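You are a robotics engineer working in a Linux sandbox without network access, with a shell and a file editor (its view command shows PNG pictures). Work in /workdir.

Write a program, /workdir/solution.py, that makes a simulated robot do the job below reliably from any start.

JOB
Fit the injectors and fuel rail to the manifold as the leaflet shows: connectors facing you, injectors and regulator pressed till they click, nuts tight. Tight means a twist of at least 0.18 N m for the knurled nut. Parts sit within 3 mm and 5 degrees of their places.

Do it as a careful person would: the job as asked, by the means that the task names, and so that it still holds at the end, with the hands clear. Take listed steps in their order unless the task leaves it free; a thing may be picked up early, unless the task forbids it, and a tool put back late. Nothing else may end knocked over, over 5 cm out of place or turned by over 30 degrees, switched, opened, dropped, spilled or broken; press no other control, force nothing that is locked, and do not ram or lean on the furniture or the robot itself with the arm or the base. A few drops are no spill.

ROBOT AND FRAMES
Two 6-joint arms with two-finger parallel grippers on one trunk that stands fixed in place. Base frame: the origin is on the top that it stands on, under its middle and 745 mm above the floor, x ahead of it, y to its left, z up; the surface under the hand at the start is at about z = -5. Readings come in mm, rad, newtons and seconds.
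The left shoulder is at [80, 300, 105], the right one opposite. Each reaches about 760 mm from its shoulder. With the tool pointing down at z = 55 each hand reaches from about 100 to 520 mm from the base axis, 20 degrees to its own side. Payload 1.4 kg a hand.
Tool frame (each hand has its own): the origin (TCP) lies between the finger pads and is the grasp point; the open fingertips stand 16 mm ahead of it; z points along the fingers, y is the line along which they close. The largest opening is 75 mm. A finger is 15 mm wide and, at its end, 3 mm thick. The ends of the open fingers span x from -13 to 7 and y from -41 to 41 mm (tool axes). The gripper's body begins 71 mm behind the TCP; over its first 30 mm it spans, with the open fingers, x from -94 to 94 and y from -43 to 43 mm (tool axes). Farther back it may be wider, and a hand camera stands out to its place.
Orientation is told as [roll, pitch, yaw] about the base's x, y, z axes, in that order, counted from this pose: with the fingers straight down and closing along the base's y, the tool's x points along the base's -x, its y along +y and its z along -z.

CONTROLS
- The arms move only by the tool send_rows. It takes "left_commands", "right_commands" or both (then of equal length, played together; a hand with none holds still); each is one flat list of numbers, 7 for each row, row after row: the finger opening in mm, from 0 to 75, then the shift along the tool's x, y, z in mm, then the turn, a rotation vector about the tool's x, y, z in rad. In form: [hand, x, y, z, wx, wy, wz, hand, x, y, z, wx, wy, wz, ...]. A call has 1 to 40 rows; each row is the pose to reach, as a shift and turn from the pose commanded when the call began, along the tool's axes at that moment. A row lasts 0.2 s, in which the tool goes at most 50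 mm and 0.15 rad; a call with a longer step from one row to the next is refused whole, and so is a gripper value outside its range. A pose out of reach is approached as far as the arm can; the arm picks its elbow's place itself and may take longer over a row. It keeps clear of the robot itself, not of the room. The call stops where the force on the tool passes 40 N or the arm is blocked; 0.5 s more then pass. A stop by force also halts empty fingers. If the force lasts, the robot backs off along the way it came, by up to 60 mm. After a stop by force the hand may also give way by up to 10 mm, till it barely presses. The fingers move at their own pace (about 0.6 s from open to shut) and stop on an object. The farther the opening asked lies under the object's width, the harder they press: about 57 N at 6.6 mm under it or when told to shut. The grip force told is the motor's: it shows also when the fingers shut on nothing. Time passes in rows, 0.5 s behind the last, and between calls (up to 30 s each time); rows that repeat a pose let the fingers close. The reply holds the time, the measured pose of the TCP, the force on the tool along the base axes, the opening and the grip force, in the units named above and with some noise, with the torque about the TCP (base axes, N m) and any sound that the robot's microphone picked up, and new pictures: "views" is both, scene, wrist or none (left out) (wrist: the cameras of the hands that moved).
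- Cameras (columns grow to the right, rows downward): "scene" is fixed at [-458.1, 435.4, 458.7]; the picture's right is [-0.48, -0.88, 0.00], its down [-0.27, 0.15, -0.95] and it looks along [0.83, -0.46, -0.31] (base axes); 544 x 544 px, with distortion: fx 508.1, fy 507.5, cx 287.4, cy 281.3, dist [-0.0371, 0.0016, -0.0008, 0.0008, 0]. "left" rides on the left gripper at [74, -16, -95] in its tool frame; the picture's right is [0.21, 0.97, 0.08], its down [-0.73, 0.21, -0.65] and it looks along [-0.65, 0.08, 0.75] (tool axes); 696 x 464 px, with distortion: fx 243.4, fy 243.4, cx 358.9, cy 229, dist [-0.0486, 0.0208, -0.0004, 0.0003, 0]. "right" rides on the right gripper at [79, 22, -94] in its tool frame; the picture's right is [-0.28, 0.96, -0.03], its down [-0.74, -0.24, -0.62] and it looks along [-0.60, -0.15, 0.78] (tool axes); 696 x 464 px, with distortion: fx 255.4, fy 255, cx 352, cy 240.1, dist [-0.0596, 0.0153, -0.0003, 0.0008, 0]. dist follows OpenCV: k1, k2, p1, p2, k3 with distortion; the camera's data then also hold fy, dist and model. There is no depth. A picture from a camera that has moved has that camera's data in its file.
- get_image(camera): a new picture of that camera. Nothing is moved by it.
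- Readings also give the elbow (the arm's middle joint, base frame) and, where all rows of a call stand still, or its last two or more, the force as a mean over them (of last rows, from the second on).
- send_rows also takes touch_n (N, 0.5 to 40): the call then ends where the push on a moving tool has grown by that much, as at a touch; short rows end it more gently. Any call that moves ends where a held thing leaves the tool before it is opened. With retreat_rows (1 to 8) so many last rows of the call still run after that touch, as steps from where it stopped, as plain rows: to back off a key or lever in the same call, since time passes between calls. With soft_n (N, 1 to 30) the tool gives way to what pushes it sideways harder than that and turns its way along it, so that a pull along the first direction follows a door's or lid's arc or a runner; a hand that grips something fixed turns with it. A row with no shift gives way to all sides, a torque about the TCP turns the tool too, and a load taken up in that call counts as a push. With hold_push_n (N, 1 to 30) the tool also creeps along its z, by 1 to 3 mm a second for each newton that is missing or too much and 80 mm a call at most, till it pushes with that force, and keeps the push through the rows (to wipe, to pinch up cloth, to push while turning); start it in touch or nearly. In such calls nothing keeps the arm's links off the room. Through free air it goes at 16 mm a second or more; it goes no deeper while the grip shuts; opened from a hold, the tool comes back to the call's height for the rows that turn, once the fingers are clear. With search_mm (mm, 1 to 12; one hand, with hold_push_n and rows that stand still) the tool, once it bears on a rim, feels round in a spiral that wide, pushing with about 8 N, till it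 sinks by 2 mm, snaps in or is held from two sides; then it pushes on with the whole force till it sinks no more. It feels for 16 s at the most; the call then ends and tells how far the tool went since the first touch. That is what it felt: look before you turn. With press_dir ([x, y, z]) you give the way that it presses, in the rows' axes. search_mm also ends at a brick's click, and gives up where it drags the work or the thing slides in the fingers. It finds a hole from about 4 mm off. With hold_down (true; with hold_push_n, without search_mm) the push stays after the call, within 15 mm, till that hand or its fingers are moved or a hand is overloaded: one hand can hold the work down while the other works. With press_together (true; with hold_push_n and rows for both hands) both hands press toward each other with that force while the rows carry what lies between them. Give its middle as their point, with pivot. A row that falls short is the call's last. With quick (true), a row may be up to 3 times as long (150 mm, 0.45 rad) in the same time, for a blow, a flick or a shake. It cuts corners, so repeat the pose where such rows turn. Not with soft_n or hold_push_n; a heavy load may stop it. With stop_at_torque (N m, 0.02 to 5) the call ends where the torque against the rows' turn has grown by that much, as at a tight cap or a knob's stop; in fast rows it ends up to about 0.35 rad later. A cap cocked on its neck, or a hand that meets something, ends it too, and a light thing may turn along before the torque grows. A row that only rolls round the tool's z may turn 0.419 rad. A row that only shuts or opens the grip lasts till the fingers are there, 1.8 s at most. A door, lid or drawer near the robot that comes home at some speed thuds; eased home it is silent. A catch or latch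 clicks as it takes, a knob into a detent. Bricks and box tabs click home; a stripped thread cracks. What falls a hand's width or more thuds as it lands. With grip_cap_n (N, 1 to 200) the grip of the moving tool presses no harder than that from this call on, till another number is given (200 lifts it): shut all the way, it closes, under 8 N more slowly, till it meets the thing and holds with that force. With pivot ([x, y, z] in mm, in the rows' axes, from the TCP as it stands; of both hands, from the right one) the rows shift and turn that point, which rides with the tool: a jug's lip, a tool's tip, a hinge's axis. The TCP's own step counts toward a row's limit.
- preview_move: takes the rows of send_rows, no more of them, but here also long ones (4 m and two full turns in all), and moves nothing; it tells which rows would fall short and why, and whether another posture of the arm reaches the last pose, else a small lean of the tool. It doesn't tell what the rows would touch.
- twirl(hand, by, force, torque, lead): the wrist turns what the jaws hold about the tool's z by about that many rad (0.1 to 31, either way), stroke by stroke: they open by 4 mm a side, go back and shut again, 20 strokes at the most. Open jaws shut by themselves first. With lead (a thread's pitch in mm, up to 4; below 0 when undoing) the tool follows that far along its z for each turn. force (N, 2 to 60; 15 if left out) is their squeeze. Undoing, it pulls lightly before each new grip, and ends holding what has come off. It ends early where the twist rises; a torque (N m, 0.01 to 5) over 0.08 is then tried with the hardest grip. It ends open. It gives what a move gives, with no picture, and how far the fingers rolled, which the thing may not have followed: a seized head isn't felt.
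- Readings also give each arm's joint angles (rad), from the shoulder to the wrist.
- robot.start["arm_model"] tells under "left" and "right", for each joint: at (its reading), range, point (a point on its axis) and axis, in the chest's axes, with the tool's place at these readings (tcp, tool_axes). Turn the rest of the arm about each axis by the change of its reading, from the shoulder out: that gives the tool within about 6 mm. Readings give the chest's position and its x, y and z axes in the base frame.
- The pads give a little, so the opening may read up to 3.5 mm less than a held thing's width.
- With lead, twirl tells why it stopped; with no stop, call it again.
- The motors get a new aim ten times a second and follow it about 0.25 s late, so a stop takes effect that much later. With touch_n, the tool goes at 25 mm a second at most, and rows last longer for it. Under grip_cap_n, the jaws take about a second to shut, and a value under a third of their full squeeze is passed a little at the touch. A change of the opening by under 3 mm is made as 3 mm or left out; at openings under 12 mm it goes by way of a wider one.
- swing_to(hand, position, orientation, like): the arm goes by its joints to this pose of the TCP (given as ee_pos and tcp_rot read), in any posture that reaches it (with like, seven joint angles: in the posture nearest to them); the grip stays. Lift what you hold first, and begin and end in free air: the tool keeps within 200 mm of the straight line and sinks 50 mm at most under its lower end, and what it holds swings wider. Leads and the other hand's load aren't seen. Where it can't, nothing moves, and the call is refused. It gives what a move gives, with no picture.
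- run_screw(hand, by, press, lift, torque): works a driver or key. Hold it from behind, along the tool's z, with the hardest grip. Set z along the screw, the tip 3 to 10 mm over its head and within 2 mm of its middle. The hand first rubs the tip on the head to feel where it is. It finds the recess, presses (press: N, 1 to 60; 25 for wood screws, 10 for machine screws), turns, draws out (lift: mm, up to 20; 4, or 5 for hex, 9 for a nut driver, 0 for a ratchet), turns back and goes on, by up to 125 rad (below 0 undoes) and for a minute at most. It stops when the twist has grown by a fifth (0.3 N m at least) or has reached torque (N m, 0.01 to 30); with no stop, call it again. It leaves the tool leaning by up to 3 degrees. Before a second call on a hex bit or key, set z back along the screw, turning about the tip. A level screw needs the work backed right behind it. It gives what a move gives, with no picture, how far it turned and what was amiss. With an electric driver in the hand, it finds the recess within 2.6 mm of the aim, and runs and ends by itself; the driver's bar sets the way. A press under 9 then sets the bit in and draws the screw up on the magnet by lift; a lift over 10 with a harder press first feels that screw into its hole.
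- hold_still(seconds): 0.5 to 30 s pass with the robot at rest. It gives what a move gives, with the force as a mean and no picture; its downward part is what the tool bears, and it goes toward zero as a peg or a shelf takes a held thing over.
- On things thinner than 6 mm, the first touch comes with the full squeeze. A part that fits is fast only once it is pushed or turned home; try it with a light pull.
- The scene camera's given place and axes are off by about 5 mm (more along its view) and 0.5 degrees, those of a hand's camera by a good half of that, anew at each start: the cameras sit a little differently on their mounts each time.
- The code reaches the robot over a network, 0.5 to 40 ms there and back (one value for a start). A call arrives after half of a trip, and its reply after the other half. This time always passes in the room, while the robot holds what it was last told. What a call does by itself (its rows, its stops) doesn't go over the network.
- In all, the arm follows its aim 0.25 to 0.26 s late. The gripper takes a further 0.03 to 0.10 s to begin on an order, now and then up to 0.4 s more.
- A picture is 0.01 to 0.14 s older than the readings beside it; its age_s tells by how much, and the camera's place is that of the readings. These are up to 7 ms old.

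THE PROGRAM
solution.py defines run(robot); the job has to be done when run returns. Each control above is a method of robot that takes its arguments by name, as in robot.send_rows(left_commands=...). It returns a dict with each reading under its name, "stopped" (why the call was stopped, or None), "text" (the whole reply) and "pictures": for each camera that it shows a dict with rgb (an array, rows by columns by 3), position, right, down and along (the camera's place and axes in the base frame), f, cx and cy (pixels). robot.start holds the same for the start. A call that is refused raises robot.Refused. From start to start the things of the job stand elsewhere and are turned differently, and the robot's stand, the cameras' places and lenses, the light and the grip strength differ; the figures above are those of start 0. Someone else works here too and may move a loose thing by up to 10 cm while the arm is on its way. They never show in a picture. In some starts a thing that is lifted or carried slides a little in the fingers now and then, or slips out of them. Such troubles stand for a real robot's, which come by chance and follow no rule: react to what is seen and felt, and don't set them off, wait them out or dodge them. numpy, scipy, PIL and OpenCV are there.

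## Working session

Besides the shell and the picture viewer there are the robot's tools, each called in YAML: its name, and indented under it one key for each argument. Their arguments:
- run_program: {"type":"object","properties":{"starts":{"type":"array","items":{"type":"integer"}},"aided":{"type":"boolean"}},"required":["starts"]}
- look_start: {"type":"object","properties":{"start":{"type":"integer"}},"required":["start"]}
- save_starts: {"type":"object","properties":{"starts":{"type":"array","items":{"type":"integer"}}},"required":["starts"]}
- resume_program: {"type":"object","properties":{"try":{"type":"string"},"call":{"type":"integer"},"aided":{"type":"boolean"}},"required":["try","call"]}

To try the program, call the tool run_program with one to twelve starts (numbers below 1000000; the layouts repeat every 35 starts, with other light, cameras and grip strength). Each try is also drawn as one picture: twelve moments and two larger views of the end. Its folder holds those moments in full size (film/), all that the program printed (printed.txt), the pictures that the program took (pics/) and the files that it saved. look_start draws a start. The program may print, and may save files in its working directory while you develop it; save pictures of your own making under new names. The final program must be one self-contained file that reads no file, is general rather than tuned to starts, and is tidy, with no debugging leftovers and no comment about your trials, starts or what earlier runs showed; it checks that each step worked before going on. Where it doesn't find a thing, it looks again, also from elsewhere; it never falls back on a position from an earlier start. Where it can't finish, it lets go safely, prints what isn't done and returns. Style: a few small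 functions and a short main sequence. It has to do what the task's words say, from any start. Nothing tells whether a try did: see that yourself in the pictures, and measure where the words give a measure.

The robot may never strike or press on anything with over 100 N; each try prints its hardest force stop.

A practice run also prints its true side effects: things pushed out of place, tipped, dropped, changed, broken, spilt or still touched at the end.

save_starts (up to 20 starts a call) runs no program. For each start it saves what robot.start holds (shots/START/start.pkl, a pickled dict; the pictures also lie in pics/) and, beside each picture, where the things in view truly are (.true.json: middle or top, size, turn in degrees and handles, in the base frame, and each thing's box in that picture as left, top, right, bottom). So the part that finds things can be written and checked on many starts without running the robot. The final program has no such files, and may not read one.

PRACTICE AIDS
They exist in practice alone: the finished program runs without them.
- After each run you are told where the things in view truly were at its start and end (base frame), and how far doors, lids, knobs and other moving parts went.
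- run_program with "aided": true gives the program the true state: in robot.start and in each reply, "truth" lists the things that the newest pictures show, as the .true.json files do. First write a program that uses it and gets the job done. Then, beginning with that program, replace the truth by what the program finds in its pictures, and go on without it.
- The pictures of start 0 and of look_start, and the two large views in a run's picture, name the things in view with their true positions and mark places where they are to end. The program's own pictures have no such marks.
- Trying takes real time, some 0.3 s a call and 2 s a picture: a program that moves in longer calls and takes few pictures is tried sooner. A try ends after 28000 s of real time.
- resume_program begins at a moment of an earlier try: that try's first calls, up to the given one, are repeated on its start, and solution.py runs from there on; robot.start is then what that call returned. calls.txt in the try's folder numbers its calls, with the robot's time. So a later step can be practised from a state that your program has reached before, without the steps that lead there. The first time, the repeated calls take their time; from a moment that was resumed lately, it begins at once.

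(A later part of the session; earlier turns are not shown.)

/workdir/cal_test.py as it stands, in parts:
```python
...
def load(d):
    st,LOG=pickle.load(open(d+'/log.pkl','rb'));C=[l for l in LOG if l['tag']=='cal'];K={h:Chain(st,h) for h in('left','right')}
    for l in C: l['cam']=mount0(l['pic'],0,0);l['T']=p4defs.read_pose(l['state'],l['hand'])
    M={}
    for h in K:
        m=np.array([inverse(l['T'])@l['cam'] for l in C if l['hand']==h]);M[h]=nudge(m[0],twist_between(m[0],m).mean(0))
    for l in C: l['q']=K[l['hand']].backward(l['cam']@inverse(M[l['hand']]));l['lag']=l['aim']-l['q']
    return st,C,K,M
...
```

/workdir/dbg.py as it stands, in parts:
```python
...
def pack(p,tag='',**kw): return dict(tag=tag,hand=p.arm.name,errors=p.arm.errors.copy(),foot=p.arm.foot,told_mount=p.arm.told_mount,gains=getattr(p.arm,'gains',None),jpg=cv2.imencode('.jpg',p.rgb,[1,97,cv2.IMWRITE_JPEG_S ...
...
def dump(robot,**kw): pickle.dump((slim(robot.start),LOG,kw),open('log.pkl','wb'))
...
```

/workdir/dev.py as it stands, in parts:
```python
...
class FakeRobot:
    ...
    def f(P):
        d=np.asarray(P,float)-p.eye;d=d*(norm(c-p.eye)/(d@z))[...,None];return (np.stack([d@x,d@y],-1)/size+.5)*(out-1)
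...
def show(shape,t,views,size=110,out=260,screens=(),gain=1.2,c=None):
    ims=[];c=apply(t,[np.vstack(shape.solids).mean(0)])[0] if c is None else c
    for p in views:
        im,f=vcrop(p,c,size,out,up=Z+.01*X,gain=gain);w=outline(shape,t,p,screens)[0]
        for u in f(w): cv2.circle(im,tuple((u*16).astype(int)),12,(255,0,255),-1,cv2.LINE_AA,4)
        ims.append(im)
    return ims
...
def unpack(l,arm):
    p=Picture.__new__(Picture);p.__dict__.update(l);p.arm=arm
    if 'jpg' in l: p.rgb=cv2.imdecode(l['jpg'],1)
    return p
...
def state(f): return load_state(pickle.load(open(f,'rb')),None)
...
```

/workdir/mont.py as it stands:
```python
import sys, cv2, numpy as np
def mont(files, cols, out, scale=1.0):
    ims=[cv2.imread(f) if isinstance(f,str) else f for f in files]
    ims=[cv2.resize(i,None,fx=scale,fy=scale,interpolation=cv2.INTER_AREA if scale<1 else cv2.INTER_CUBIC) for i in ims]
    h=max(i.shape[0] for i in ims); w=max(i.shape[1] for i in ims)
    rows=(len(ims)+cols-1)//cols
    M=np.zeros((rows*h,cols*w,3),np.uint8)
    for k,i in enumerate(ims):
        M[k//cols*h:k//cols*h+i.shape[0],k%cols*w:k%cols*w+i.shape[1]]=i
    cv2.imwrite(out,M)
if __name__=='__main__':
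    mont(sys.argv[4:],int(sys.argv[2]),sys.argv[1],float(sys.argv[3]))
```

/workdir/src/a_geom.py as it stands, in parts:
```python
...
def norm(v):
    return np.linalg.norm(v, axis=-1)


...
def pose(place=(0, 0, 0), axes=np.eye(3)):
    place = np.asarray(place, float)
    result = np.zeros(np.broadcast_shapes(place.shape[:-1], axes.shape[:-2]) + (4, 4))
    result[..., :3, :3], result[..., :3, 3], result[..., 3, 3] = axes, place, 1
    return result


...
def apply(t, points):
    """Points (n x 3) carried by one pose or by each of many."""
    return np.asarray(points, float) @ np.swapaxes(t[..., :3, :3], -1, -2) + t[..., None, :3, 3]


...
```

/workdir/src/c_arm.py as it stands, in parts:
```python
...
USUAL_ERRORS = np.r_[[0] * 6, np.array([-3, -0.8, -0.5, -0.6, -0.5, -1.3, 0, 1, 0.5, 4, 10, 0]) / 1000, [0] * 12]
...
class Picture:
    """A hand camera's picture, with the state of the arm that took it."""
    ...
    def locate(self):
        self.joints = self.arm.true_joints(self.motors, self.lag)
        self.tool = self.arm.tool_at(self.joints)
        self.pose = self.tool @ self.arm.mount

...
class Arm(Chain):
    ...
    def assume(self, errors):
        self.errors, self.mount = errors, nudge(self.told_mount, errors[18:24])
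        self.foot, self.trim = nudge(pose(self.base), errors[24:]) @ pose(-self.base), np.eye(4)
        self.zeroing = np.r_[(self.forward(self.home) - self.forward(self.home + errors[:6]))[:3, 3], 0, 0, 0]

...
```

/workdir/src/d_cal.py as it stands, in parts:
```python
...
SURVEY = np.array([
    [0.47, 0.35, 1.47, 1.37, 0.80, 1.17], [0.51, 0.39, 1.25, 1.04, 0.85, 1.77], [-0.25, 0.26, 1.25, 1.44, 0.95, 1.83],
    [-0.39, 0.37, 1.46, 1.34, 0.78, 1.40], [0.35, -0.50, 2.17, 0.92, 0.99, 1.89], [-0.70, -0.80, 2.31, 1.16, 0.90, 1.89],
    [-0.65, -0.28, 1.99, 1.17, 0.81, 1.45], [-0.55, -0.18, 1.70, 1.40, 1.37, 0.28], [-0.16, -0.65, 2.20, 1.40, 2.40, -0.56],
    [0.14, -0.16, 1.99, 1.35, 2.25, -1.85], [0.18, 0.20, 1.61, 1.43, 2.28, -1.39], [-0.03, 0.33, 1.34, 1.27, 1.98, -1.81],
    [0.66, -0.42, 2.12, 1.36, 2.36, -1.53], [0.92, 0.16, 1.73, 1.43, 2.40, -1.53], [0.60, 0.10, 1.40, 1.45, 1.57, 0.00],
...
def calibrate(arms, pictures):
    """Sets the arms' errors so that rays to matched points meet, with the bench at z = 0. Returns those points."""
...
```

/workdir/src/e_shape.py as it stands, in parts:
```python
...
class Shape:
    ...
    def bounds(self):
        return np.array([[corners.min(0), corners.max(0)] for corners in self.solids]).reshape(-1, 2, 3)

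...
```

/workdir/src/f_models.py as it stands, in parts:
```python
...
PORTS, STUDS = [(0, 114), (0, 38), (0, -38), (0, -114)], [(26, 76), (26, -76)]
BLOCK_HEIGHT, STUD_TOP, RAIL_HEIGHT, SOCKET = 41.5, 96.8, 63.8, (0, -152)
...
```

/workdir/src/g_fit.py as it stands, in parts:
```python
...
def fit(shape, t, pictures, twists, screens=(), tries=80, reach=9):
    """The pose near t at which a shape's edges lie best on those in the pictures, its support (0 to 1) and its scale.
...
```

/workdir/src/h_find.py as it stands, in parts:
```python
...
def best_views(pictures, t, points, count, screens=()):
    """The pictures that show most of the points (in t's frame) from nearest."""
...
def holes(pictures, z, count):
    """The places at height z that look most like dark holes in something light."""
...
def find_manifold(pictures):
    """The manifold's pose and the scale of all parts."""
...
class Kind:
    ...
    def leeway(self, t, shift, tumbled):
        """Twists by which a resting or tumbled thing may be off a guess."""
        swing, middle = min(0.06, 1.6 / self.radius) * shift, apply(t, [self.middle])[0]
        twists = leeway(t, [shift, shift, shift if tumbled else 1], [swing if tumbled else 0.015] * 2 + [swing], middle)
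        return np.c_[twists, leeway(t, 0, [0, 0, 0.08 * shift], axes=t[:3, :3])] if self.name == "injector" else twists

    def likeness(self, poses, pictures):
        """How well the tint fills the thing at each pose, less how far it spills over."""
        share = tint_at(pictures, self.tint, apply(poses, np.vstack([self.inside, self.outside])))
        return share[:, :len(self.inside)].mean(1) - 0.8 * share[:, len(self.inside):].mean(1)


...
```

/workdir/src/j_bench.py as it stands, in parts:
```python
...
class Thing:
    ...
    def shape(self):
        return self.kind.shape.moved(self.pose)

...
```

run_program:
  starts: [0,1,2,5,6,7,8,13]
  aided: true

```text
start 0: the program ran to its end; ended at 2693 s after 1811 calls; force stops 0; side effects: none; picture: runs/033_start0/film.png
truly, at the start (base frame, mm): injector seal middle [333.0, 358.0, 0.0], turned 176.0 degrees; injector seal middle [126.0, 192.0, 0.0], turned 102.0 degrees; injector seal middle [185.0, 193.0, 0.0], turned 114.0 degrees; injector seal middle [415.0, -319.0, 0.0], turned -49.0 degrees; fuel rail middle [306.0, -70.0, 20.0], turned -78.0 degrees; rail spacer middle [252.0, -164.0, 30.0], turned 75.0 degrees; rail spacer middle [637.0, -324.0, 30.0], turned -104.0 degrees; orange injector middle [373.0, 116.0, 10.0], turned 101.0 degrees; orange injector middle [305.0, 146.0, 5.0], turned -57.0 degrees; orange injector middle [207.0, 115.0, 5.0], turned 143.0 degrees; orange injector middle [465.0, 182.0, 5.0], turned -74.0 degrees; knurled nut middle [514.0, 337.0, 3.0], turned 77.0 degrees; knurled nut middle [470.0, -247.0, 3.0], turned -52.0 degrees; pressure regulator middle [530.0, -444.0, 15.0], turned 3.0 degrees; injector stand middle [377.0, 227.0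, 10.0], turned -79.0 degrees; regulator stand middle [364.0, -390.0, 6.0], turned -20.0 degrees
truly, at the end (base frame, mm): injector seal middle [434.0, -180.0, 44.0], turned -146.0 degrees; injector seal middle [419.0, -102.0, 44.0], turned -102.0 degrees; injector seal middle [389.0, 55.0, 44.0], turned -133.0 degrees; injector seal middle [404.0, -23.0, 44.0], turned -117.0 degrees; fuel rail middle [425.0, -64.0, 131.0], turned -79.0 degrees; rail spacer middle [423.0, 21.0, 78.0], turned 125.0 degrees; rail spacer middle [454.0, -135.0, 78.0], turned -110.0 degrees; orange injector middle [396.0, -25.0, 75.0], turned -78.0 degrees; orange injector middle [381.0, 53.0, 75.0], turned -78.0 degrees; orange injector middle [411.0, -103.0, 75.0], turned -79.0 degrees; orange injector middle [426.0, -182.0, 75.0], turned -78.0 degrees; knurled nut middle [453.0, -136.0, 126.0], turned -164.0 degrees; knurled nut middle [423.0, 21.0, 126.0], turned -41.0 degrees; pressure regulator middle [441.0, -220.0, 174.0], turned -55.0 degrees; regulator stand middle [364.0, -390.0, 6.0], turned -20.0 degrees; injector stand middle [377.0, 227.0, 10.0], turned -79.0 degrees

start 1: the program ran to its end; ended at 753 s after 351 calls; force stops 0; side effects: none; picture: runs/033_start1/film.png
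truly, at the start (base frame, mm): injector seal middle [407.0, 311.0, 1.0], turned -155.0 degrees; injector seal middle [186.0, 238.0, 1.0], turned 130.0 degrees; injector seal middle [111.0, -56.0, 1.0], turned -12.0 degrees; injector seal middle [251.0, 224.0, 1.0], turned 132.0 degrees; fuel rail middle [248.0, -72.0, 20.0], turned -80.0 degrees; rail spacer middle [495.0, -430.0, 30.0], turned -70.0 degrees; rail spacer middle [517.0, -23.0, 30.0], turned 126.0 degrees; orange injector middle [144.0, 318.0, 5.0], turned 10.0 degrees; orange injector middle [107.0, 166.0, 5.0], turned 137.0 degrees; orange injector middle [223.0, 158.0, 5.0], turned 106.0 degrees; orange injector middle [311.0, -59.0, 9.0], turned 177.0 degrees; knurled nut middle [462.0, -227.0, 3.0], turned 24.0 degrees; pressure regulator middle [304.0, -335.0, 16.0], turned 32.0 degrees; injector stand middle [372.0, 261.0, 10.0], turned -43.0 degrees; regulator stand middle [384.0, -275.0, 6.0], turned -67.0 degrees; leaflet middle [632.0, 56.0, 127.0], turned -81.0 degrees
truly, at the end (base frame, mm): injector seal middle [375.0, -70.0, 45.0], turned 79.0 degrees; injector seal middle [344.0, 85.0, 45.0], turned -87.0 degrees; injector seal middle [360.0, 8.0, 45.0], turned -78.0 degrees; fuel rail middle [248.0, -72.0, 20.0], turned -80.0 degrees; rail spacer middle [495.0, -430.0, 30.0], turned -70.0 degrees; rail spacer middle [517.0, -23.0, 30.0], turned 126.0 degrees; orange injector middle [144.0, 318.0, 5.0], turned 10.0 degrees; orange injector middle [107.0, 166.0, 5.0], turned 137.0 degrees; orange injector middle [134.0, -30.0, 5.0], turned -49.0 degrees; knurled nut middle [462.0, -227.0, 3.0], turned 24.0 degrees; pressure regulator middle [304.0, -335.0, 16.0], turned 32.0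 degrees; regulator stand middle [384.0, -275.0, 6.0], turned -67.0 degrees; injector stand middle [372.0, 261.0, 10.0], turned -43.0 degrees; leaflet middle [369.0, 718.0, 127.0], turned -168.0 degrees

start 2: the program ran to its end; ended at 1027 s after 615 calls; force stops 0; side effects: none; picture: runs/033_start2/film.png
truly, at the start (base frame, mm): injector seal middle [456.0, -427.0, 3.0], turned -168.0 degrees; injector seal middle [281.0, 96.0, 3.0], turned 157.0 degrees; injector seal middle [326.0, -190.0, 3.0], turned -46.0 degrees; injector seal middle [260.0, 132.0, 3.0], turned -85.0 degrees; fuel rail middle [190.0, -264.0, 22.0], turned 94.0 degrees; rail spacer middle [297.0, -261.0, 32.0], turned 141.0 degrees; rail spacer middle [450.0, -489.0, 32.0], turned 147.0 degrees; orange injector middle [382.0, -10.0, 14.0], turned 98.0 degrees; orange injector middle [181.0, -7.0, 7.0], turned 63.0 degrees; orange injector middle [444.0, 99.0, 7.0], turned 171.0 degrees; orange injector middle [465.0, 1.0, 18.0], turned -71.0 degrees; knurled nut middle [437.0, 244.0, 5.0], turned 33.0 degrees; knurled nut middle [196.0, 209.0, 5.0], turned -49.0 degrees; pressure regulator middle [192.0, -506.0, 17.0], turned -53.0 degrees; injector stand middle [369.0, 148.0, 12.0], turned -84.0 degrees; leaflet middle [456.0, 559.0, 127.0], turned -174.0 degrees
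truly, at the end (base frame, mm): injector seal middle [393.0, -226.0, 46.0], turned 169.0 degrees; injector seal middle [384.0, -147.0, 46.0], turned 149.0 degrees; injector seal middle [375.0, -69.0, 46.0], turned 93.0 degrees; injector seal middle [401.0, -304.0, 46.0], turned -155.0 degrees; fuel rail middle [190.0, -264.0, 22.0], turned 94.0 degrees; rail spacer middle [406.0, -106.0, 79.0], turned 176.0 degrees; rail spacer middle [424.0, -262.0, 79.0], turned -98.0 degrees; orange injector middle [382.0, -10.0, 14.0], turned 98.0 degrees; orange injector middle [385.0, -227.0, 76.0], turned -85.0 degrees; orange injector middle [376.0, -148.0, 76.0], turned -83.0 degrees; orange injector middle [368.0, -70.0, 77.0], turned -83.0 degrees; knurled nut middle [437.0, 244.0, 5.0], turned 33.0 degrees; knurled nut middle [196.0, 209.0, 5.0], turned -49.0 degrees; pressure regulator middle [192.0, -506.0, 17.0], turned -53.0 degrees; regulator stand middle [338.0, -490.0, 8.0], turned -58.0 degrees; injector stand middle [369.0, 148.0, 12.0], turned -84.0 degrees

start 5: the program ran to its end; ended at 2534 s after 1660 calls; force stops 0; side effects: none; picture: runs/033_start5/film.png
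truly, at the start (base frame, mm): injector seal middle [166.0, 204.0, -2.0], turned -6.0 degrees; injector seal middle [346.0, -172.0, -2.0], turned 82.0 degrees; injector seal middle [420.0, 438.0, -2.0], turned -68.0 degrees; injector seal middle [106.0, -96.0, -2.0], turned -58.0 degrees; fuel rail middle [268.0, 82.0, 18.0], turned -104.0 degrees; rail spacer middle [443.0, -244.0, 28.0], turned 147.0 degrees; rail spacer middle [359.0, -122.0, 28.0], turned 102.0 degrees; orange injector middle [385.0, 349.0, 3.0], turned 164.0 degrees; orange injector middle [563.0, 368.0, 3.0], turned 114.0 degrees; orange injector middle [305.0, 359.0, 3.0], turned -111.0 degrees; knurled nut middle [388.0, 407.0, 1.0], turned -66.0 degrees; knurled nut middle [547.0, 508.0, 1.0], turned 38.0 degrees; pressure regulator middle [157.0, 58.0, 13.0], turned 38.0 degrees; injector stand middle [481.0, 368.0, 8.0], turned -110.0 degrees; regulator stand middle [244.0, -199.0, 3.0], turned -119.0 degrees; leaflet middle [650.0, 45.0, 133.0], turned -96.0 degrees
truly, at the end (base frame, mm): injector seal middle [400.0, 126.0, 44.0], turned -55.0 degrees; injector seal middle [384.0, 45.0, 43.0], turned -29.0 degrees; injector seal middle [415.0, 205.0, 43.0], turned -57.0 degrees; injector seal middle [369.0, -35.0, 43.0], turned -143.0 degrees; fuel rail middle [405.0, 79.0, 132.0], turned -101.0 degrees; rail spacer middle [403.0, 0.0, 78.0], turned 162.0 degrees; rail spacer middle [435.0, 160.0, 78.0], turned 131.0 degrees; orange injector middle [392.0, 127.0, 75.0], turned -100.0 degrees; orange injector middle [407.0, 207.0, 75.0], turned -102.0 degrees; orange injector middle [361.0, -34.0, 75.0], turned -100.0 degrees; orange injector middle [377.0, 47.0, 75.0], turned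 -102.0 degrees; knurled nut middle [435.0, 160.0, 127.0], turned 15.0 degrees; knurled nut middle [404.0, 0.0, 127.0], turned 13.0 degrees; pressure regulator middle [359.0, -75.0, 176.0], turned -138.0 degrees; regulator stand middle [244.0, -199.0, 3.0], turned -119.0 degrees; injector stand middle [481.0, 368.0, 8.0], turned -110.0 degrees

start 6: the program ran to its end; ended at 2110 s after 1333 calls; force stops 0; side effects: none; picture: runs/033_start6/film.png
truly, at the start (base frame, mm): injector seal middle [564.0, 113.0, 4.0], turned 168.0 degrees; injector seal middle [480.0, 237.0, 4.0], turned -19.0 degrees; injector seal middle [497.0, -321.0, 4.0], turned 149.0 degrees; injector seal middle [232.0, 261.0, 4.0], turned 135.0 degrees; fuel rail middle [252.0, -177.0, 23.0], turned -88.0 degrees; rail spacer middle [444.0, -361.0, 32.0], turned 146.0 degrees; rail spacer middle [419.0, -302.0, 32.0], turned 36.0 degrees; orange injector middle [513.0, 129.0, 8.0], turned 70.0 degrees; orange injector middle [259.0, 63.0, 8.0], turned -169.0 degrees; orange injector middle [338.0, -63.0, 16.0], turned -23.0 degrees; orange injector middle [122.0, 88.0, 8.0], turned 134.0 degrees; knurled nut middle [141.0, 25.0, 6.0], turned -139.0 degrees; knurled nut middle [548.0, -304.0, 6.0], turned 84.0 degrees; pressure regulator middle [263.0, -440.0, 18.0], turned -113.0 degrees; injector stand middle [379.0, 217.0, 13.0], turned -56.0 degrees; regulator stand middle [357.0, -418.0, 9.0], turned -94.0 degrees
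truly, at the end (base frame, mm): injector seal middle [417.0, -214.0, 47.0], turned -73.0 degrees; injector seal middle [367.0, 15.0, 47.0], turned 0.0 degrees; injector seal middle [384.0, -62.0, 47.0], turned 151.0 degrees; injector seal middle [400.0, -138.0, 47.0], turned -62.0 degrees; fuel rail middle [406.0, -101.0, 131.0], turned -78.0 degrees; rail spacer middle [435.0, -171.0, 79.0], turned 112.0 degrees; rail spacer middle [402.0, -18.0, 79.0], turned 33.0 degrees; orange injector middle [393.0, -140.0, 77.0], turned -79.0 degrees; orange injector middle [377.0, -64.0, 77.0], turned -77.0 degrees; orange injector middle [360.0, 13.0, 77.0], turned -78.0 degrees; orange injector middle [410.0, -216.0, 77.0], turned -78.0 degrees; knurled nut middle [402.0, -18.0, 126.0], turned 118.0 degrees; knurled nut middle [435.0, -170.0, 126.0], turned 144.0 degrees; pressure regulator middle [423.0, -253.0, 173.0], turned -153.0 degrees; regulator stand middle [357.0, -418.0, 9.0], turned -94.0 degrees; injector stand middle [379.0, 217.0, 13.0], turned -56.0 degrees

start 7: the program ran to its end; ended at 2197 s after 1404 calls; force stops 1, the hardest at 40 N; side effects: none; picture: runs/033_start7/film.png
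truly, at the start (base frame, mm): injector seal middle [241.0, -385.0, 1.0], turned -132.0 degrees; injector seal middle [506.0, -354.0, 1.0], turned 119.0 degrees; injector seal middle [255.0, 269.0, 1.0], turned -153.0 degrees; injector seal middle [257.0, 108.0, 1.0], turned -86.0 degrees; fuel rail middle [263.0, -73.0, 18.0], turned -94.0 degrees; rail spacer middle [570.0, -330.0, 27.0], turned -141.0 degrees; rail spacer middle [239.0, -289.0, 27.0], turned -127.0 degrees; orange injector middle [289.0, 422.0, 5.0], turned -153.0 degrees; orange injector middle [167.0, 360.0, 5.0], turned 120.0 degrees; orange injector middle [425.0, 278.0, 5.0], turned -174.0 degrees; orange injector middle [431.0, -7.0, 45.0], turned -62.0 degrees; knurled nut middle [482.0, 187.0, 3.0], turned 128.0 degrees; knurled nut middle [274.0, 196.0, 3.0], turned 40.0 degrees; pressure regulator middle [404.0, -298.0, 14.0], turned -151.0 degrees; regulator stand middle [360.0, -337.0, 24.0], turned -65.0 degrees; injector stand middle [347.0, 337.0, 9.0], turned -121.0 degrees
truly, at the end (base frame, mm): injector seal middle [409.0, -105.0, 40.0], turned 111.0 degrees; injector seal middle [394.0, -35.0, 40.0], turned -25.0 degrees; injector seal middle [380.0, 35.0, 40.0], turned 55.0 degrees; injector seal middle [365.0, 105.0, 40.0], turned 76.0 degrees; fuel rail middle [400.0, -1.0, 118.0], turned -78.0 degrees; rail spacer middle [426.0, -65.0, 71.0], turned -122.0 degrees; rail spacer middle [397.0, 75.0, 71.0], turned -43.0 degrees; orange injector middle [373.0, 33.0, 68.0], turned -78.0 degrees; orange injector middle [388.0, -37.0, 68.0], turned -78.0 degrees; orange injector middle [358.0, 104.0, 68.0], turned -77.0 degrees; orange injector middle [402.0, -107.0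, 68.0], turned -78.0 degrees; knurled nut middle [396.0, 75.0, 114.0], turned -31.0 degrees; knurled nut middle [426.0, -65.0, 114.0], turned 148.0 degrees; pressure regulator middle [416.0, -142.0, 157.0], turned 142.0 degrees; regulator stand middle [360.0, -337.0, 24.0], turned -65.0 degrees; injector stand middle [347.0, 337.0, 9.0], turned -121.0 degrees

start 8: the program ran to its end; ended at 2275 s after 1560 calls; force stops 0; side effects: none; picture: runs/033_start8/film.png
truly, at the start (base frame, mm): injector seal middle [319.0, -13.0, 5.0], turned 160.0 degrees; injector seal middle [288.0, 125.0, 5.0], turned -8.0 degrees; injector seal middle [474.0, -408.0, 5.0], turned -157.0 degrees; injector seal middle [432.0, 288.0, 5.0], turned 148.0 degrees; fuel rail middle [189.0, -127.0, 25.0], turned -66.0 degrees; rail spacer middle [416.0, -441.0, 35.0], turned 165.0 degrees; rail spacer middle [423.0, -239.0, 35.0], turned 150.0 degrees; orange injector middle [311.0, -140.0, 10.0], turned -70.0 degrees; orange injector middle [388.0, 130.0, 55.0], turned 19.0 degrees; knurled nut middle [307.0, 73.0, 8.0], turned -166.0 degrees; knurled nut middle [447.0, -350.0, 8.0], turned 116.0 degrees; pressure regulator middle [601.0, -351.0, 20.0], turned -34.0 degrees; injector stand middle [333.0, 270.0, 15.0], turned -82.0 degrees; regulator stand middle [355.0, -354.0, 10.0], turned -28.0 degrees; leaflet middle [645.0, 54.0, 143.0], turned -73.0 degrees; leaflet middle [418.0, 718.0, 143.0], turned -170.0 degrees
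truly, at the end (base frame, mm): injector seal middle [393.0, 8.0, 50.0], turned 140.0 degrees; injector seal middle [378.0, 87.0, 50.0], turned 45.0 degrees; injector seal middle [407.0, -70.0, 50.0], turned -49.0 degrees; injector seal middle [422.0, -149.0, 50.0], turned -84.0 degrees; fuel rail middle [414.0, -32.0, 137.0], turned -80.0 degrees; rail spacer middle [441.0, -105.0, 83.0], turned -166.0 degrees; rail spacer middle [413.0, 53.0, 83.0], turned 152.0 degrees; orange injector middle [371.0, 86.0, 80.0], turned -80.0 degrees; orange injector middle [385.0, 7.0, 81.0], turned -80.0 degrees; orange injector middle [399.0, -72.0, 80.0], turned -80.0 degrees; orange injector middle [414.0, -151.0, 80.0], turned -81.0 degrees; knurled nut middle [413.0, 53.0, 131.0], turned 129.0 degrees; knurled nut middle [441.0, -105.0, 131.0], turned 73.0 degrees; pressure regulator middle [429.0, -189.0, 181.0], turned 87.0 degrees; injector stand middle [333.0, 270.0, 15.0], turned -82.0 degrees; regulator stand middle [355.0, -354.0, 10.0], turned -28.0 degrees

start 13: the program ran to its end; ended at 93 s after 72 calls; force stops 0; side effects: none; picture: runs/033_start13/film.png
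truly, at the start (base frame, mm): injector seal middle [324.0, 308.0, 5.0], turned 28.0 degrees; injector seal middle [136.0, -44.0, 5.0], turned 81.0 degrees; injector seal middle [456.0, -406.0, 5.0], turned -29.0 degrees; injector seal middle [280.0, 364.0, 5.0], turned -162.0 degrees; fuel rail middle [254.0, -126.0, 25.0], turned -89.0 degrees; rail spacer middle [186.0, -394.0, 35.0], turned 23.0 degrees; rail spacer middle [358.0, -335.0, 35.0], turned 32.0 degrees; orange injector middle [335.0, 89.0, 12.0], turned 38.0 degrees; orange injector middle [218.0, 224.0, 10.0], turned -7.0 degrees; orange injector middle [289.0, 173.0, 10.0], turned 154.0 degrees; orange injector middle [499.0, 193.0, 10.0], turned 180.0 degrees; knurled nut middle [448.0, 102.0, 8.0], turned -79.0 degrees; knurled nut middle [306.0, -237.0, 8.0], turned 62.0 degrees; pressure regulator middle [325.0, -474.0, 20.0], turned 166.0 degrees; injector stand middle [391.0, 169.0, 15.0], turned -89.0 degrees; regulator stand middle [282.0, -365.0, 11.0], turned -127.0 degrees
truly, at the end (base frame, mm): injector seal middle [324.0, 308.0, 5.0], turned 28.0 degrees; injector seal middle [136.0, -44.0, 5.0], turned 81.0 degrees; injector seal middle [456.0, -406.0, 5.0], turned -29.0 degrees; injector seal middle [280.0, 364.0, 5.0], turned -162.0 degrees; fuel rail middle [254.0, -126.0, 25.0], turned -89.0 degrees; rail spacer middle [186.0, -394.0, 35.0], turned 23.0 degrees; rail spacer middle [358.0, -335.0, 35.0], turned 32.0 degrees; orange injector middle [335.0, 89.0, 12.0], turned 38.0 degrees; orange injector middle [218.0, 224.0, 10.0], turned -7.0 degrees; orange injector middle [289.0, 173.0, 10.0], turned 154.0 degrees; orange injector middle [499.0, 193.0, 10.0], turned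 180.0 degrees; knurled nut middle [448.0, 102.0, 8.0], turned -79.0 degrees; knurled nut middle [306.0, -237.0, 8.0], turned 62.0 degrees; pressure regulator middle [325.0, -474.0, 20.0], turned 166.0 degrees; regulator stand middle [282.0, -365.0, 11.0], turned -127.0 degrees; injector stand middle [391.0, 169.0, 15.0], turned -89.0 degrees
```

```bash
cd /workdir; for s in 0 1 2 5 6 7 8 13; do echo "== $s"; N=14 W=200 ./lg 033_start$s 'MISHAP|!! (ref|send_rows [^N])|Error|Mishap|ALLDONE'; done
```

```text
== 0
367 627 !! send_rows stopped in row 5 (left hand): the held thing left the tool
367 627 MISHAP the left arm stopped: stopped in row 5 (left hand): the held thing left the tool
552 946 MISHAP the injector has shifted [set_in bring take] [([465 182 5] tilt 90 yaw -74 [-7 17])]
555 957 MISHAP the injector has shifted [set_in bring take] [([465 182 5] tilt 90 yaw -74 [-7 17])]
571 981 MISHAP the left arm finds no free way [set_in bring take approach travel route] [([131 74 5] tilt 90 yaw -113 [-7 17])]
583 1003 MISHAP the left arm finds no free way [set_in bring approach travel route] [([132 77 43] tilt 90 yaw -118 [31 55])]
667 1153 MISHAP the rail doesnt go in [set_in feel_in] [([428 -69 161] tilt 0 yaw -80 [136 186])]
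1008 1622 !! send_rows stopped in row 4 (right hand): the held thing left the tool
1008 1622 MISHAP the right arm stopped: stopped in row 4 (right hand): the held thing left the tool
1288 1934 !! send_rows stopped in row 1 (left hand): the held thing left the tool
1288 1934 MISHAP the left arm stopped: stopped in row 1 (left hand): the held thing left the tool
1289 1935 !! send_rows stopped in row 1 (left hand): the held thing left the tool
1470 2197 !! send_rows stopped in row 1 (right hand): the held thing left the tool
1470 2197 MISHAP the right arm stopped: stopped in row 1 (right hand): the held thing left the tool
== 1
84 137 MISHAP the fingers missed the seal [set_in bring take] [([186 238 1] tilt 0 yaw 130 [-4 6])]
218 387 MISHAP the seal is gone [set_in bring take] [([194 305 1] tilt 0 yaw 120 [-4 6])]
302 636 MISHAP the seal is gone [set_in bring take] [([375 -70 45] tilt 0 yaw 79 [39 50])]
311 658 MISHAP no hand can take the seal [set_in bring plan] [([360 8 45] tilt 0 yaw -78 [39 50])]
331 694 MISHAP no hand can take the seal [set_in bring plan] [([360 8 45] tilt 0 yaw -78 [39 50])]
331 694 MISHAP no hand can take the seal [set_in bring plan] [([360 8 45] tilt 0 yaw -78 [39 50])]
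331 694 MISHAP no hand can take the seal [set_in bring plan] [([360 8 45] tilt 0 yaw -78 [39 50])]
331 694 MISHAP no hand can take the seal [set_in bring plan] [([360 8 45] tilt 0 yaw -78 [39 50])]
331 694 MISHAP no hand can take the seal [set_in bring plan] [([360 8 45] tilt 0 yaw -78 [39 50])]
331 694 MISHAP no hand can take the seal [set_in bring plan] [([360 8 45] tilt 0 yaw -78 [39 50])]
331 694 MISHAP no hand can take the seal [set_in bring plan] [([360 8 45] tilt 0 yaw -78 [39 50])]
331 694 MISHAP no hand can take the seal [set_in bring plan] [([360 8 45] tilt 0 yaw -78 [39 50])]
331 694 MISHAP no hand can take the seal [set_in bring plan] [([360 8 45] tilt 0 yaw -78 [39 50])]
331 694 MISHAP no hand can take the seal [set_in bring plan] [([360 8 45] tilt 0 yaw -78 [39 50])]
== 2
348 588 MISHAP the injector has shifted [set_in bring take] [([382 -10 14] tilt 90 yaw 98 [0 28])]
595 952 MISHAP no hand can take the injector [set_in bring plan] [([382 -10 14] tilt 90 yaw 98 [0 28])]
595 952 MISHAP no hand can take the injector [set_in bring plan] [([382 -10 14] tilt 90 yaw 98 [0 28])]
595 952 MISHAP no hand can take the injector [set_in bring plan] [([382 -10 14] tilt 90 yaw 98 [0 28])]
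595 952 MISHAP no hand can take the injector [set_in bring plan] [([382 -10 14] tilt 90 yaw 98 [0 28])]
595 952 MISHAP no hand can take the injector [set_in bring plan] [([382 -10 14] tilt 90 yaw 98 [0 28])]
595 952 MISHAP no hand can take the injector [set_in bring plan] [([382 -10 14] tilt 90 yaw 98 [0 28])]
595 952 MISHAP no hand can take the injector [set_in bring plan] [([382 -10 14] tilt 90 yaw 98 [0 28])]
595 952 MISHAP no hand can take the injector [set_in bring plan] [([382 -10 14] tilt 90 yaw 98 [0 28])]
595 952 MISHAP no hand can take the injector [set_in bring plan] [([382 -10 14] tilt 90 yaw 98 [0 28])]
595 952 MISHAP no hand can take the injector [set_in bring plan] [([382 -10 14] tilt 90 yaw 98 [0 28])]
595 952 MISHAP no hand can take the injector [set_in bring plan] [([382 -10 14] tilt 90 yaw 98 [0 28])]
595 952 MISHAP no hand can take the injector [set_in bring plan] [([382 -10 14] tilt 90 yaw 98 [0 28])]
595 952 MISHAP no hand can take the injector [set_in bring plan] [([382 -10 14] tilt 90 yaw 98 [0 28])]
== 5
82 137 !! send_rows stopped in row 9 (left hand): the held thing left the tool
82 137 MISHAP the left arm stopped: stopped in row 9 (left hand): the held thing left the tool
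450 772 !! send_rows stopped in row 30 (left hand): the held thing left the tool
450 772 MISHAP the left arm stopped: stopped in row 30 (left hand): the held thing left the tool
1539 2311 MISHAP the regulator is gone [set_in bring take] [([170 46 13] tilt 104 yaw -29 [-23 50])]
1568 2364 MISHAP the regulator doesnt go in [set_in feel_in] [([361 -76 186] tilt 4 yaw -117 [153 219])]
1580 2382 MISHAP the regulator has shifted [set_in bring take] [([171 39 13] tilt 104 yaw -31 [-20 46])]
1640 2478 ALLDONE
== 6
72 93 MISHAP no hand can take the seal [set_in bring plan] [([564 113 4] tilt 0 yaw 168 [-2 9])]
205 356 MISHAP no hand can take the seal [set_in bring plan] [([564 113 4] tilt 0 yaw 168 [-2 9])]
1313 2055 ALLDONE
== 7
106 177 !! send_rows stopped in row 12 (left hand): the force on the tool passed its limit at 40 N 
106 177 MISHAP the left arm stopped: stopped in row 12 (left hand): the force on the tool passed its limit at 40 N 
378 617 MISHAP the injector is gone [set_in bring take] [([289 422 5] tilt 90 yaw -153 [-6 16])]
504 894 MISHAP the injector is gone [set_in bring take] [([358 104 68] tilt 1 yaw -77 [26 110])]
1384 2147 ALLDONE
== 8
1440 2072 !! send_rows stopped in row 7 (right hand): the held thing left the tool
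1440 2072 MISHAP the right arm stopped: stopped in row 7 (right hand): the held thing left the tool
1540 2220 ALLDONE
== 13
 raise Mishap("the manifold was not found")
<run_path>.Mishap: the manifold was not found
```

```bash
cd /workdir && N=75 W=230 A=72 ./lg 033_start1 'MISHAP|stock|plan|inspect|grip|refit|^[0-9]+ [0-9]+ +seal' | grep -v 'no hand' | sed -E 's/(rail|injector stand|regulator stand|injector|regulator|nut|spacer)\[[^]]*\]//g; s/ +/ /g'
```

```text
72 94 seal [116. -56. 5.67] 1.13
72 94 seal [256. 224. 5.67] 1.07
72 94 seal [404. 316. 5.67] 1.07
72 94 seal [192. 236. 5.67] 1.05
72 94 stock seal[110. -56. 5.] seal[251. 224. 5.] seal[407. 312. 5.] seal[186. 238. 5.] injector[142
72 94 plan seal [251.07 224.38 5.23] direct 0.37 left hold 0 pitch 0 [343.56 85.39 43.44]
75 127 refit seal 0.73 1.14 [0.62 0.57 -0.23 0.43 -0.08 -0.09]
81 134 grip seal width 0 of 20.9 11 off [0.36 -0.23 -0.24]
84 137 MISHAP the fingers missed the seal [set_in bring take] [([186 238 1] tilt 0 yaw 130 [-4 6])]
84 137 plan seal [186.02 238.34 5.38] direct 0.75 left hold 0 pitch 0 [343.56 85.39 43.44]
86 148 refit seal 0.70 0.99 [1.17 -0.64 -0.52 -0.32 -0.25 0.42]
92 154 grip seal width 16.3 of 20.9 4.6 off [0.54 -0.2 1.06]
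109 184 refit seal 0.55 0.92 [-0.06 0.52 -0.33 0.37 -0.15 0.02]
109 184 inspect seal aside 0.5 height 3.9 tilt 0.8 yaw 164.9 False [([344 85 48] tilt 1 yaw -87 [43 54])]
123 212 refit seal 0.70 1.16 [0.14 -0.39 -1.01 -0.26 0.1 0.01]
123 212 inspect seal aside 0.4 height -0 tilt 0.3 yaw 0 False [([344 85 45] tilt 0 yaw -87 [39 50])]
123 212 plan seal [110.15 -55.58 4.97] direct 0.36 right hold 0 pitch 0 [359.38 7.75 43.46]
127 222 refit seal 0.75 1.18 [-0.59 1.18 -0.37 0.01 -0.42 -0.12]
136 230 grip seal width 15.6 of 20.9 6.8 off [0.75 0.11 0.37]
155 255 refit seal 0.67 1.09 [0.45 -0.31 0.13 -0.58 -0.36 0.02]
155 255 inspect seal aside 1.2 height 4.3 tilt 0.6 yaw -82.6 False [([360 8 49] tilt 0 yaw -79 [43 54])]
170 285 refit seal 0.75 1.25 [0.33 0.04 -0.87 0.19 1.07 0.03]
170 285 inspect seal aside 0.3 height 0.1 tilt 1.1 yaw 0 False [([360 8 45] tilt 0 yaw -78 [39 50])]
170 285 plan seal [406.73 311.78 5.2 ] direct 1.74 left hold 0 pitch 7 [375.2 -69.89 43.47]
174 296 refit seal 0.72 1.19 [0.39 -0.59 -0.21 -0.28 -0.16 -0.11]
180 303 grip seal width 15.3 of 20.9 6.2 off [0.47 1.06 -0.11]
199 328 refit seal 0.66 0.80 [0.22 -0.1 -0.79 3.5 -7.2 0.07]
199 328 inspect seal aside 1 height 2.4 tilt 8.1 yaw -45.1 False [([375 -70 47] tilt 10 yaw 79 [40 55])]
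214 358 refit seal 0.66 1.11 [0.32 0.06 -1.05 -0.68 0.24 0.02]
214 358 inspect seal aside 0.3 height -0 tilt 0.7 yaw 0 False [([375 -70 45] tilt 0 yaw 79 [39 50])]
214 358 plan seal [251.69 224.91 5. ] relay 0.00 left hold 0 pitch 0 [152.43 70.01 0. ]
218 387 refit seal 0.02 0.00 [0.26 -0.03 0.01 0.01 0.04 0.01]
218 387 MISHAP the seal is gone [set_in bring take] [([194 305 1] tilt 0 yaw 120 [-4 6])]
227 408 seal [197.69 306.91 5.67] 0.74
227 408 seal [193.69 310.91 16. ] 0.61
227 408 seal [193.69 310.91 16. ] 0.47
227 408 stock seal[360. 8. 48.] seal[376. -69. 48.] seal[344. 85. 48.] injec
236 435 seal [338. 110. 72.] 0.47
236 435 stock seal[360. 8. 48.] seal[376. -69. 48.] seal[344. 85. 48.] injec
245 469 stock seal[360. 8. 48.] seal[376. -69. 48.] seal[344. 85. 48.] injec
254 495 seal [342. 166. 100.] 0.56
254 495 seal [342. 166. 100.] 0.49
254 495 stock seal[360. 8. 48.] seal[376. -69. 48.] seal[344. 85. 48.] injec
263 516 stock seal[360. 8. 48.] seal[376. -69. 48.] seal[344. 85. 48.] injec
272 542 stock seal[360. 8. 48.] seal[376. -69. 48.] seal[344. 85. 48.] injec
281 572 seal [250. -412. 114.] 0.59
281 572 stock seal[360. 8. 48.] seal[376. -69. 48.] seal[344. 85. 48.] injec
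290 599 seal [202. 226. 44.] 0.58
290 599 seal [202. 226. 44.] 0.57
290 599 stock seal[360. 8. 48.] seal[376. -69. 48.] seal[344. 85. 48.] injec
299 624 seal [322. -70. 86.] 0.63
299 624 seal [322. 14. 72.] 0.58
299 624 seal [326. -2. 72.] 0.55
299 624 seal [298. -70. 100.] 0.53
299 624 seal [70. -166. 100.] 0.46
299 624 seal [322. -70. 86.] 0.65
299 624 stock seal[360. 8. 48.] seal[376. -69. 48.] seal[344. 85. 48.] injec
299 624 plan seal [322.35 -72.33 81.67] direct 2.26 right hold 0 pitch 7 [391.02 -147.53 43.49]
302 636 refit seal 0.08 0.00 [2.31 -2.52 0.1 0.12 0.15 -2.23]
302 636 MISHAP the seal is gone [set_in bring take] [([375 -70 45] tilt 0 yaw 79 [39 50])]
311 658 seal [368.35 5.67 72. ] 0.85
311 658 stock seal[360. 8. 48.] seal[376. -69. 48.] seal[344. 85. 48.] injec
311 658 plan injector [305.97 -69.99 11.75] relay 1.93 right hold 0 pitch 68 [161.53 5.08 10.3 ]
314 674 refit injector 0.53 1.33 [-0.63 0.89 0.58 -0.64 -2.9 -0.43]
322 681 grip injector width 11.2 of 12.5 38.6 off [0.41 -1.46 -0.04]
```

```bash
cd /workdir && ls runs/033_start1/pics | sed -n '60,70p'; ls runs/033_start13/pics | head -8; cat runs/033_start1/pics/$(ls runs/033_start1/pics | grep -v true | grep json | sed -n 40p) | head -c 900; echo; sed -n 218,228p runs/033_start1/calls.txt | cut -c1-150; du -sh runs
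```

```text
074_right.png
076_right.json
076_right.png
079_right.json
079_right.png
081_right.json
081_right.png
084_right.json
084_right.png
086_right.json
086_right.png
000_left.json
000_left.png
000_right.json
000_right.png
000_scene.json
000_scene.png
010_left.json
010_left.png
{"position": [180.4, -39.6, 125.5], "right": [0.2608, 0.1879, 0.947], "down": [0.2012, -0.9699, 0.137], "along": [0.9442, 0.1547, -0.2907], "f": 259.9, "cx": 352.1, "cy": 242.5, "fy": 259.7, "dist": [-0.0343, 0.0105, -0.0002, -0.0006, 0], "model": "radial", "age_s": 0.035}
218 387.1 s get_image
219 389.4 s send_rows
220 392.7 s send_rows
221 392.7 s get_image
222 397.1 s send_rows
223 397.1 s get_image
224 402.3 s send_rows
225 402.3 s get_image
226 408.2 s send_rows
227 408.2 s get_image
228 416.4 s send_rows
3.1G	runs
```

```bash
cd /workdir && cat >> dev.py <<'E'
def pic_calls(run):
    C=[int(l.split()[0]) for l in open(f'runs/{run}/calls.txt') if 'get_image' in l]
    F=[f for f in sorted(glob.glob(f'runs/{run}/pics/*.png'),key=lambda f:int(os.path.basename(f).split('_')[0])) if not os.path.basename(f).startswith('000')]
    return C,F
def raw_pic(f,arms,width=0.):
    shot=json.load(open(f[:-3]+'json'));shot['rgb']=cv2.imread(f)[...,::-1].copy();a=[a for a in arms if a.name in f][0]
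    r=a.reply;a.reply={a.name+'_gripper_width':width};p=Picture(a,shot);a.reply=r;p.lag=0*p.lag;p.locate();return p
E
python3 - <<'E'
from dev import *
C,F=pic_calls('033_start1');print(len(C),len(F));print(list(zip(C,[os.path.basename(f) for f in F]))[50:90])
C,F=pic_calls('033_start0');print(len(C),len(F))
E
```

```text
110 110
[(170, '199_left.png'), (174, '203_left.png'), (185, '215_right.png'), (186, '216_left.png'), (187, '217_right.png'), (197, '228_left.png'), (199, '230_right.png'), (203, '235_right.png'), (212, '245_right.png'), (214, '247_left.png'), (218, '252_left.png'), (221, '255_left.png'), (223, '257_left.png'), (225, '259_left.png'), (227, '262_left.png'), (230, '265_left.png'), (232, '267_left.png'), (234, '270_left.png'), (236, '272_left.png'), (239, '276_right.png'), (241, '278_right.png'), (243, '280_right.png'), (245, '282_right.png'), (248, '286_left.png'), (250, '288_left.png'), (252, '290_left.png'), (254, '292_left.png'), (257, '295_right.png'), (259, '298_right.png'), (261, '300_right.png'), (263, '302_right.png'), (266, '305_left.png'), (268, '307_left.png'), (270, '310_left.png'), (272, '312_left.png'), (275, '315_right.png'), (277, '317_right.png'), (279, '320_right.png'), (281, '322_right.png'), (284, '325_left.png')]
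203 203
```

```bash
cd /workdir && cat > a9.py <<'E'
from dev import *
C,F=pic_calls('033_start1');b=state('runs/033_start1/s/0218_state.pkl')
P=[raw_pic(f,b.arms,33) for c,f in zip(C,F) if 220<c<228]
k=b.kinds['seal'];t=pose([196,306,0])
t,s,_=fit(k.shape,t,P,k.leeway(t,3,False));print(t[:3,3],s,k.likeness(t[None],P))
print([p.eye for p in P])
ims=show(k.shape,t,P,110,260)
cv2.imwrite('v/a.png',np.vstack([np.hstack(ims),np.hstack([cv2.resize(p.rgb[...,::-1],(260,173)) for p in P])]))
E
python3 a9.py
```

```text
[194.32 304.32   0.9 ] 0.45227843499336123 [0.71]
[array([163.79, 288.56, 159.03]), array([349.59, 281.2 , 169.9 ]), array([ 94.35, 122.99, 106.9 ]), array([194.17, 395.87,  75.75])]
```

View /workdir/v/a.png

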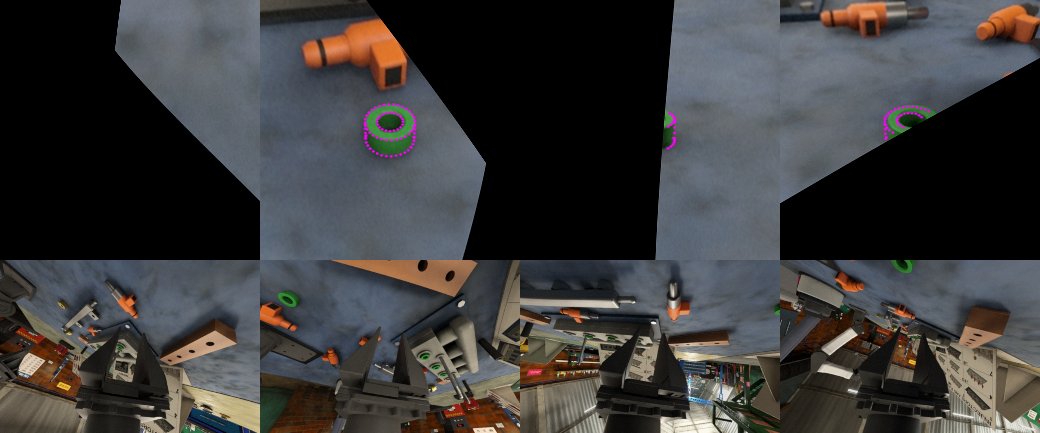

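```bash
cd /workdir && cat > a10.py <<'E'
from dev import *
C,F=pic_calls('033_start13');b=state('st/13.pkl');old=[a.errors.copy() for a in b.arms]
P=[raw_pic(f,b.arms,0) for f in F]
for p,aim in zip(P,[*SURVEY,*SURVEY]): p.lag=aim-p.motors
for a in b.arms: a.assume(USUAL_ERRORS)
for p in P: p.locate()
pts=calibrate(b.arms,P)
for a,o in zip(b.arms,old): print(1000*o[:6],1000*a.errors[:6],o[18:21],a.errors[18:21],o[24:27],a.errors[24:27])
print(b.manifold[:3,3],b.scale);print(apply(b.manifold,b.scale*np.c_[PORTS,[0]*4]))
H=holes(P,BLOCK_HEIGHT-2,200)
for q in apply(b.manifold,b.scale*np.c_[PORTS,[0]*4]): d=norm((H-q)[:,:2]);print(d.argmin(),d.min())
t,s,sc=find_manifold(P);print(t[:3,3],s,sc)
V=best_views(P,b.manifold,np.c_[PORTS,[0]*4],8);print(fit(b.block,b.manifold,V,leeway(b.manifold,[3,3,2],[.002,.002,.015])))
pickle.dump([pack(p) for p in P],open('v/p13.pkl','wb'))
E
time python3 a10.py
```

```text
[  -3.09    4.51   -1.79 -101.25   -8.64   20.58] [ -5.15   1.64  -6.51 -98.68  -7.89  21.13] [ 1.99 -0.54 -0.  ] [ 1.51 -0.7   0.08] [ 0.53 -0.25 -0.22] [ 0.19 -0.43  0.53]
[ -1.75  -1.63   3.79  37.17  15.23 -51.91] [  0.98  -1.29   3.91  38.29  15.73 -52.29] [-3.93 -0.12  3.63] [-3.89  0.03  3.91] [-0.53  0.25  0.22] [-0.19  0.43 -0.53]
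[ 370.75 -120.64   45.32] 1.0763141685566695
[[ 369.1     2.05   45.63]
 [ 370.2   -79.75   45.43]
 [ 371.3  -161.54   45.22]
 [ 372.39 -243.33   45.02]]
3 2.1488603215930566
5 2.506780656033926
0 0.8412157971830143
1 1.7397307264395707
[376.78  40.07  43.61] 0.13792179456919346 1.014724279242394
(array([[   1.  ,   -0.02,   -0.01,  370.97],
       [   0.02,    1.  ,   -0.  , -120.56],
       [   0.01,    0.  ,    1.  ,   45.44],
       [   0.  ,    0.  ,    0.  ,    1.  ]]), np.float64(0.49907116688444136), np.float64(1.0))
real	0m45.230s
user	0m45.572s
sys	0m0.945s
```

```bash
cd /workdir && cat > a11.py <<'E'
from dev import *
b=state('st/13.pkl');P=[unpack(l,[a for a in b.arms if a.name==l['hand']][0]) for l in pickle.load(open('v/p13.pkl','rb'))]
import dev
f0=dev.fit
def f(shape,t,*a,**k):
    r=f0(shape,t,*a,**k);print(t[:3,3],shape.bounds[0,1,1]/150,'->',r[0][:3,3],'%.2f %.3f'%r[1:]);return r
dev.fit=f
print(holes(P,BLOCK_HEIGHT-2,8))
find_manifold(P)
E
python3 a11.py | head -24
```

```text
[[ 372.  -162.    39.5]
 [ 374.  -244.    39.5]
 [ 386.   236.    39.5]
 [ 370.     4.    39.5]
 [ 386.   192.    39.5]
 [ 372.   -78.    39.5]
 [ 386.   150.    39.5]
 [ 278.  -358.    39.5]]
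[296.5  195.5   41.56] 1.0015569596834244 -> [295.93 196.98  41.39] 0.05 1.024
[309.5  270.5   41.56] 1.0015569596834244 -> [306.42 270.66  40.98] 0.04 1.003
[379.    36.    41.58] 1.0018834218059027 -> [375.5   39.35  43.57] 0.14 1.008
[ 484.   -102.     41.65] 1.0035333084964977 -> [ 489.12 -102.06   43.3 ] 0.07 0.981
[ 652.  -276.    41.3] 0.9952178669251112 -> [ 652.34 -278.07   42.14] 0.08 0.982
[389.    79.    41.15] 0.9915773332823554 -> [392.77  78.04  40.79] 0.07 1.033
[ 469.   -140.     41.91] 1.0098392522979518 -> [ 467.2  -143.56   43.41] 0.11 1.011
[ 484.5  -236.     41.07] 0.989645141919672 -> [ 483.18 -230.95   40.2 ] 0.08 1.006
[ 545.5  -192.     41.07] 0.989645141919672 -> [ 541.71 -188.55   42.32] 0.08 0.978
[ 346.   -137.     41.07] 0.9895187870770595 -> [ 348.39 -137.84   42.22] 0.07 1.019
[321.5 269.   42. ] 1.0121320849280098 -> [325.07 269.77  41.69] 0.04 0.988
[ 320.   -142.     42.01] 1.0123886348248077 -> [ 318.19 -141.25   42.24] 0.09 1.009
[ 294.   -159.     40.94] 0.9864034112627007 -> [ 291.82 -160.6    40.29] 0.08 0.996
[ 346.   -105.     40.94] 0.9864034112627007 -> [ 345.95 -105.48   41.2 ] 0.08 0.992
[326.   55.   40.9] 0.9856230286949225 -> [324.54  55.85  39.76] 0.06 0.997
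[ 207.   -309.     42.16] 1.015803108716778 -> [ 209.91 -310.31   40.78] 0.06 0.979
```

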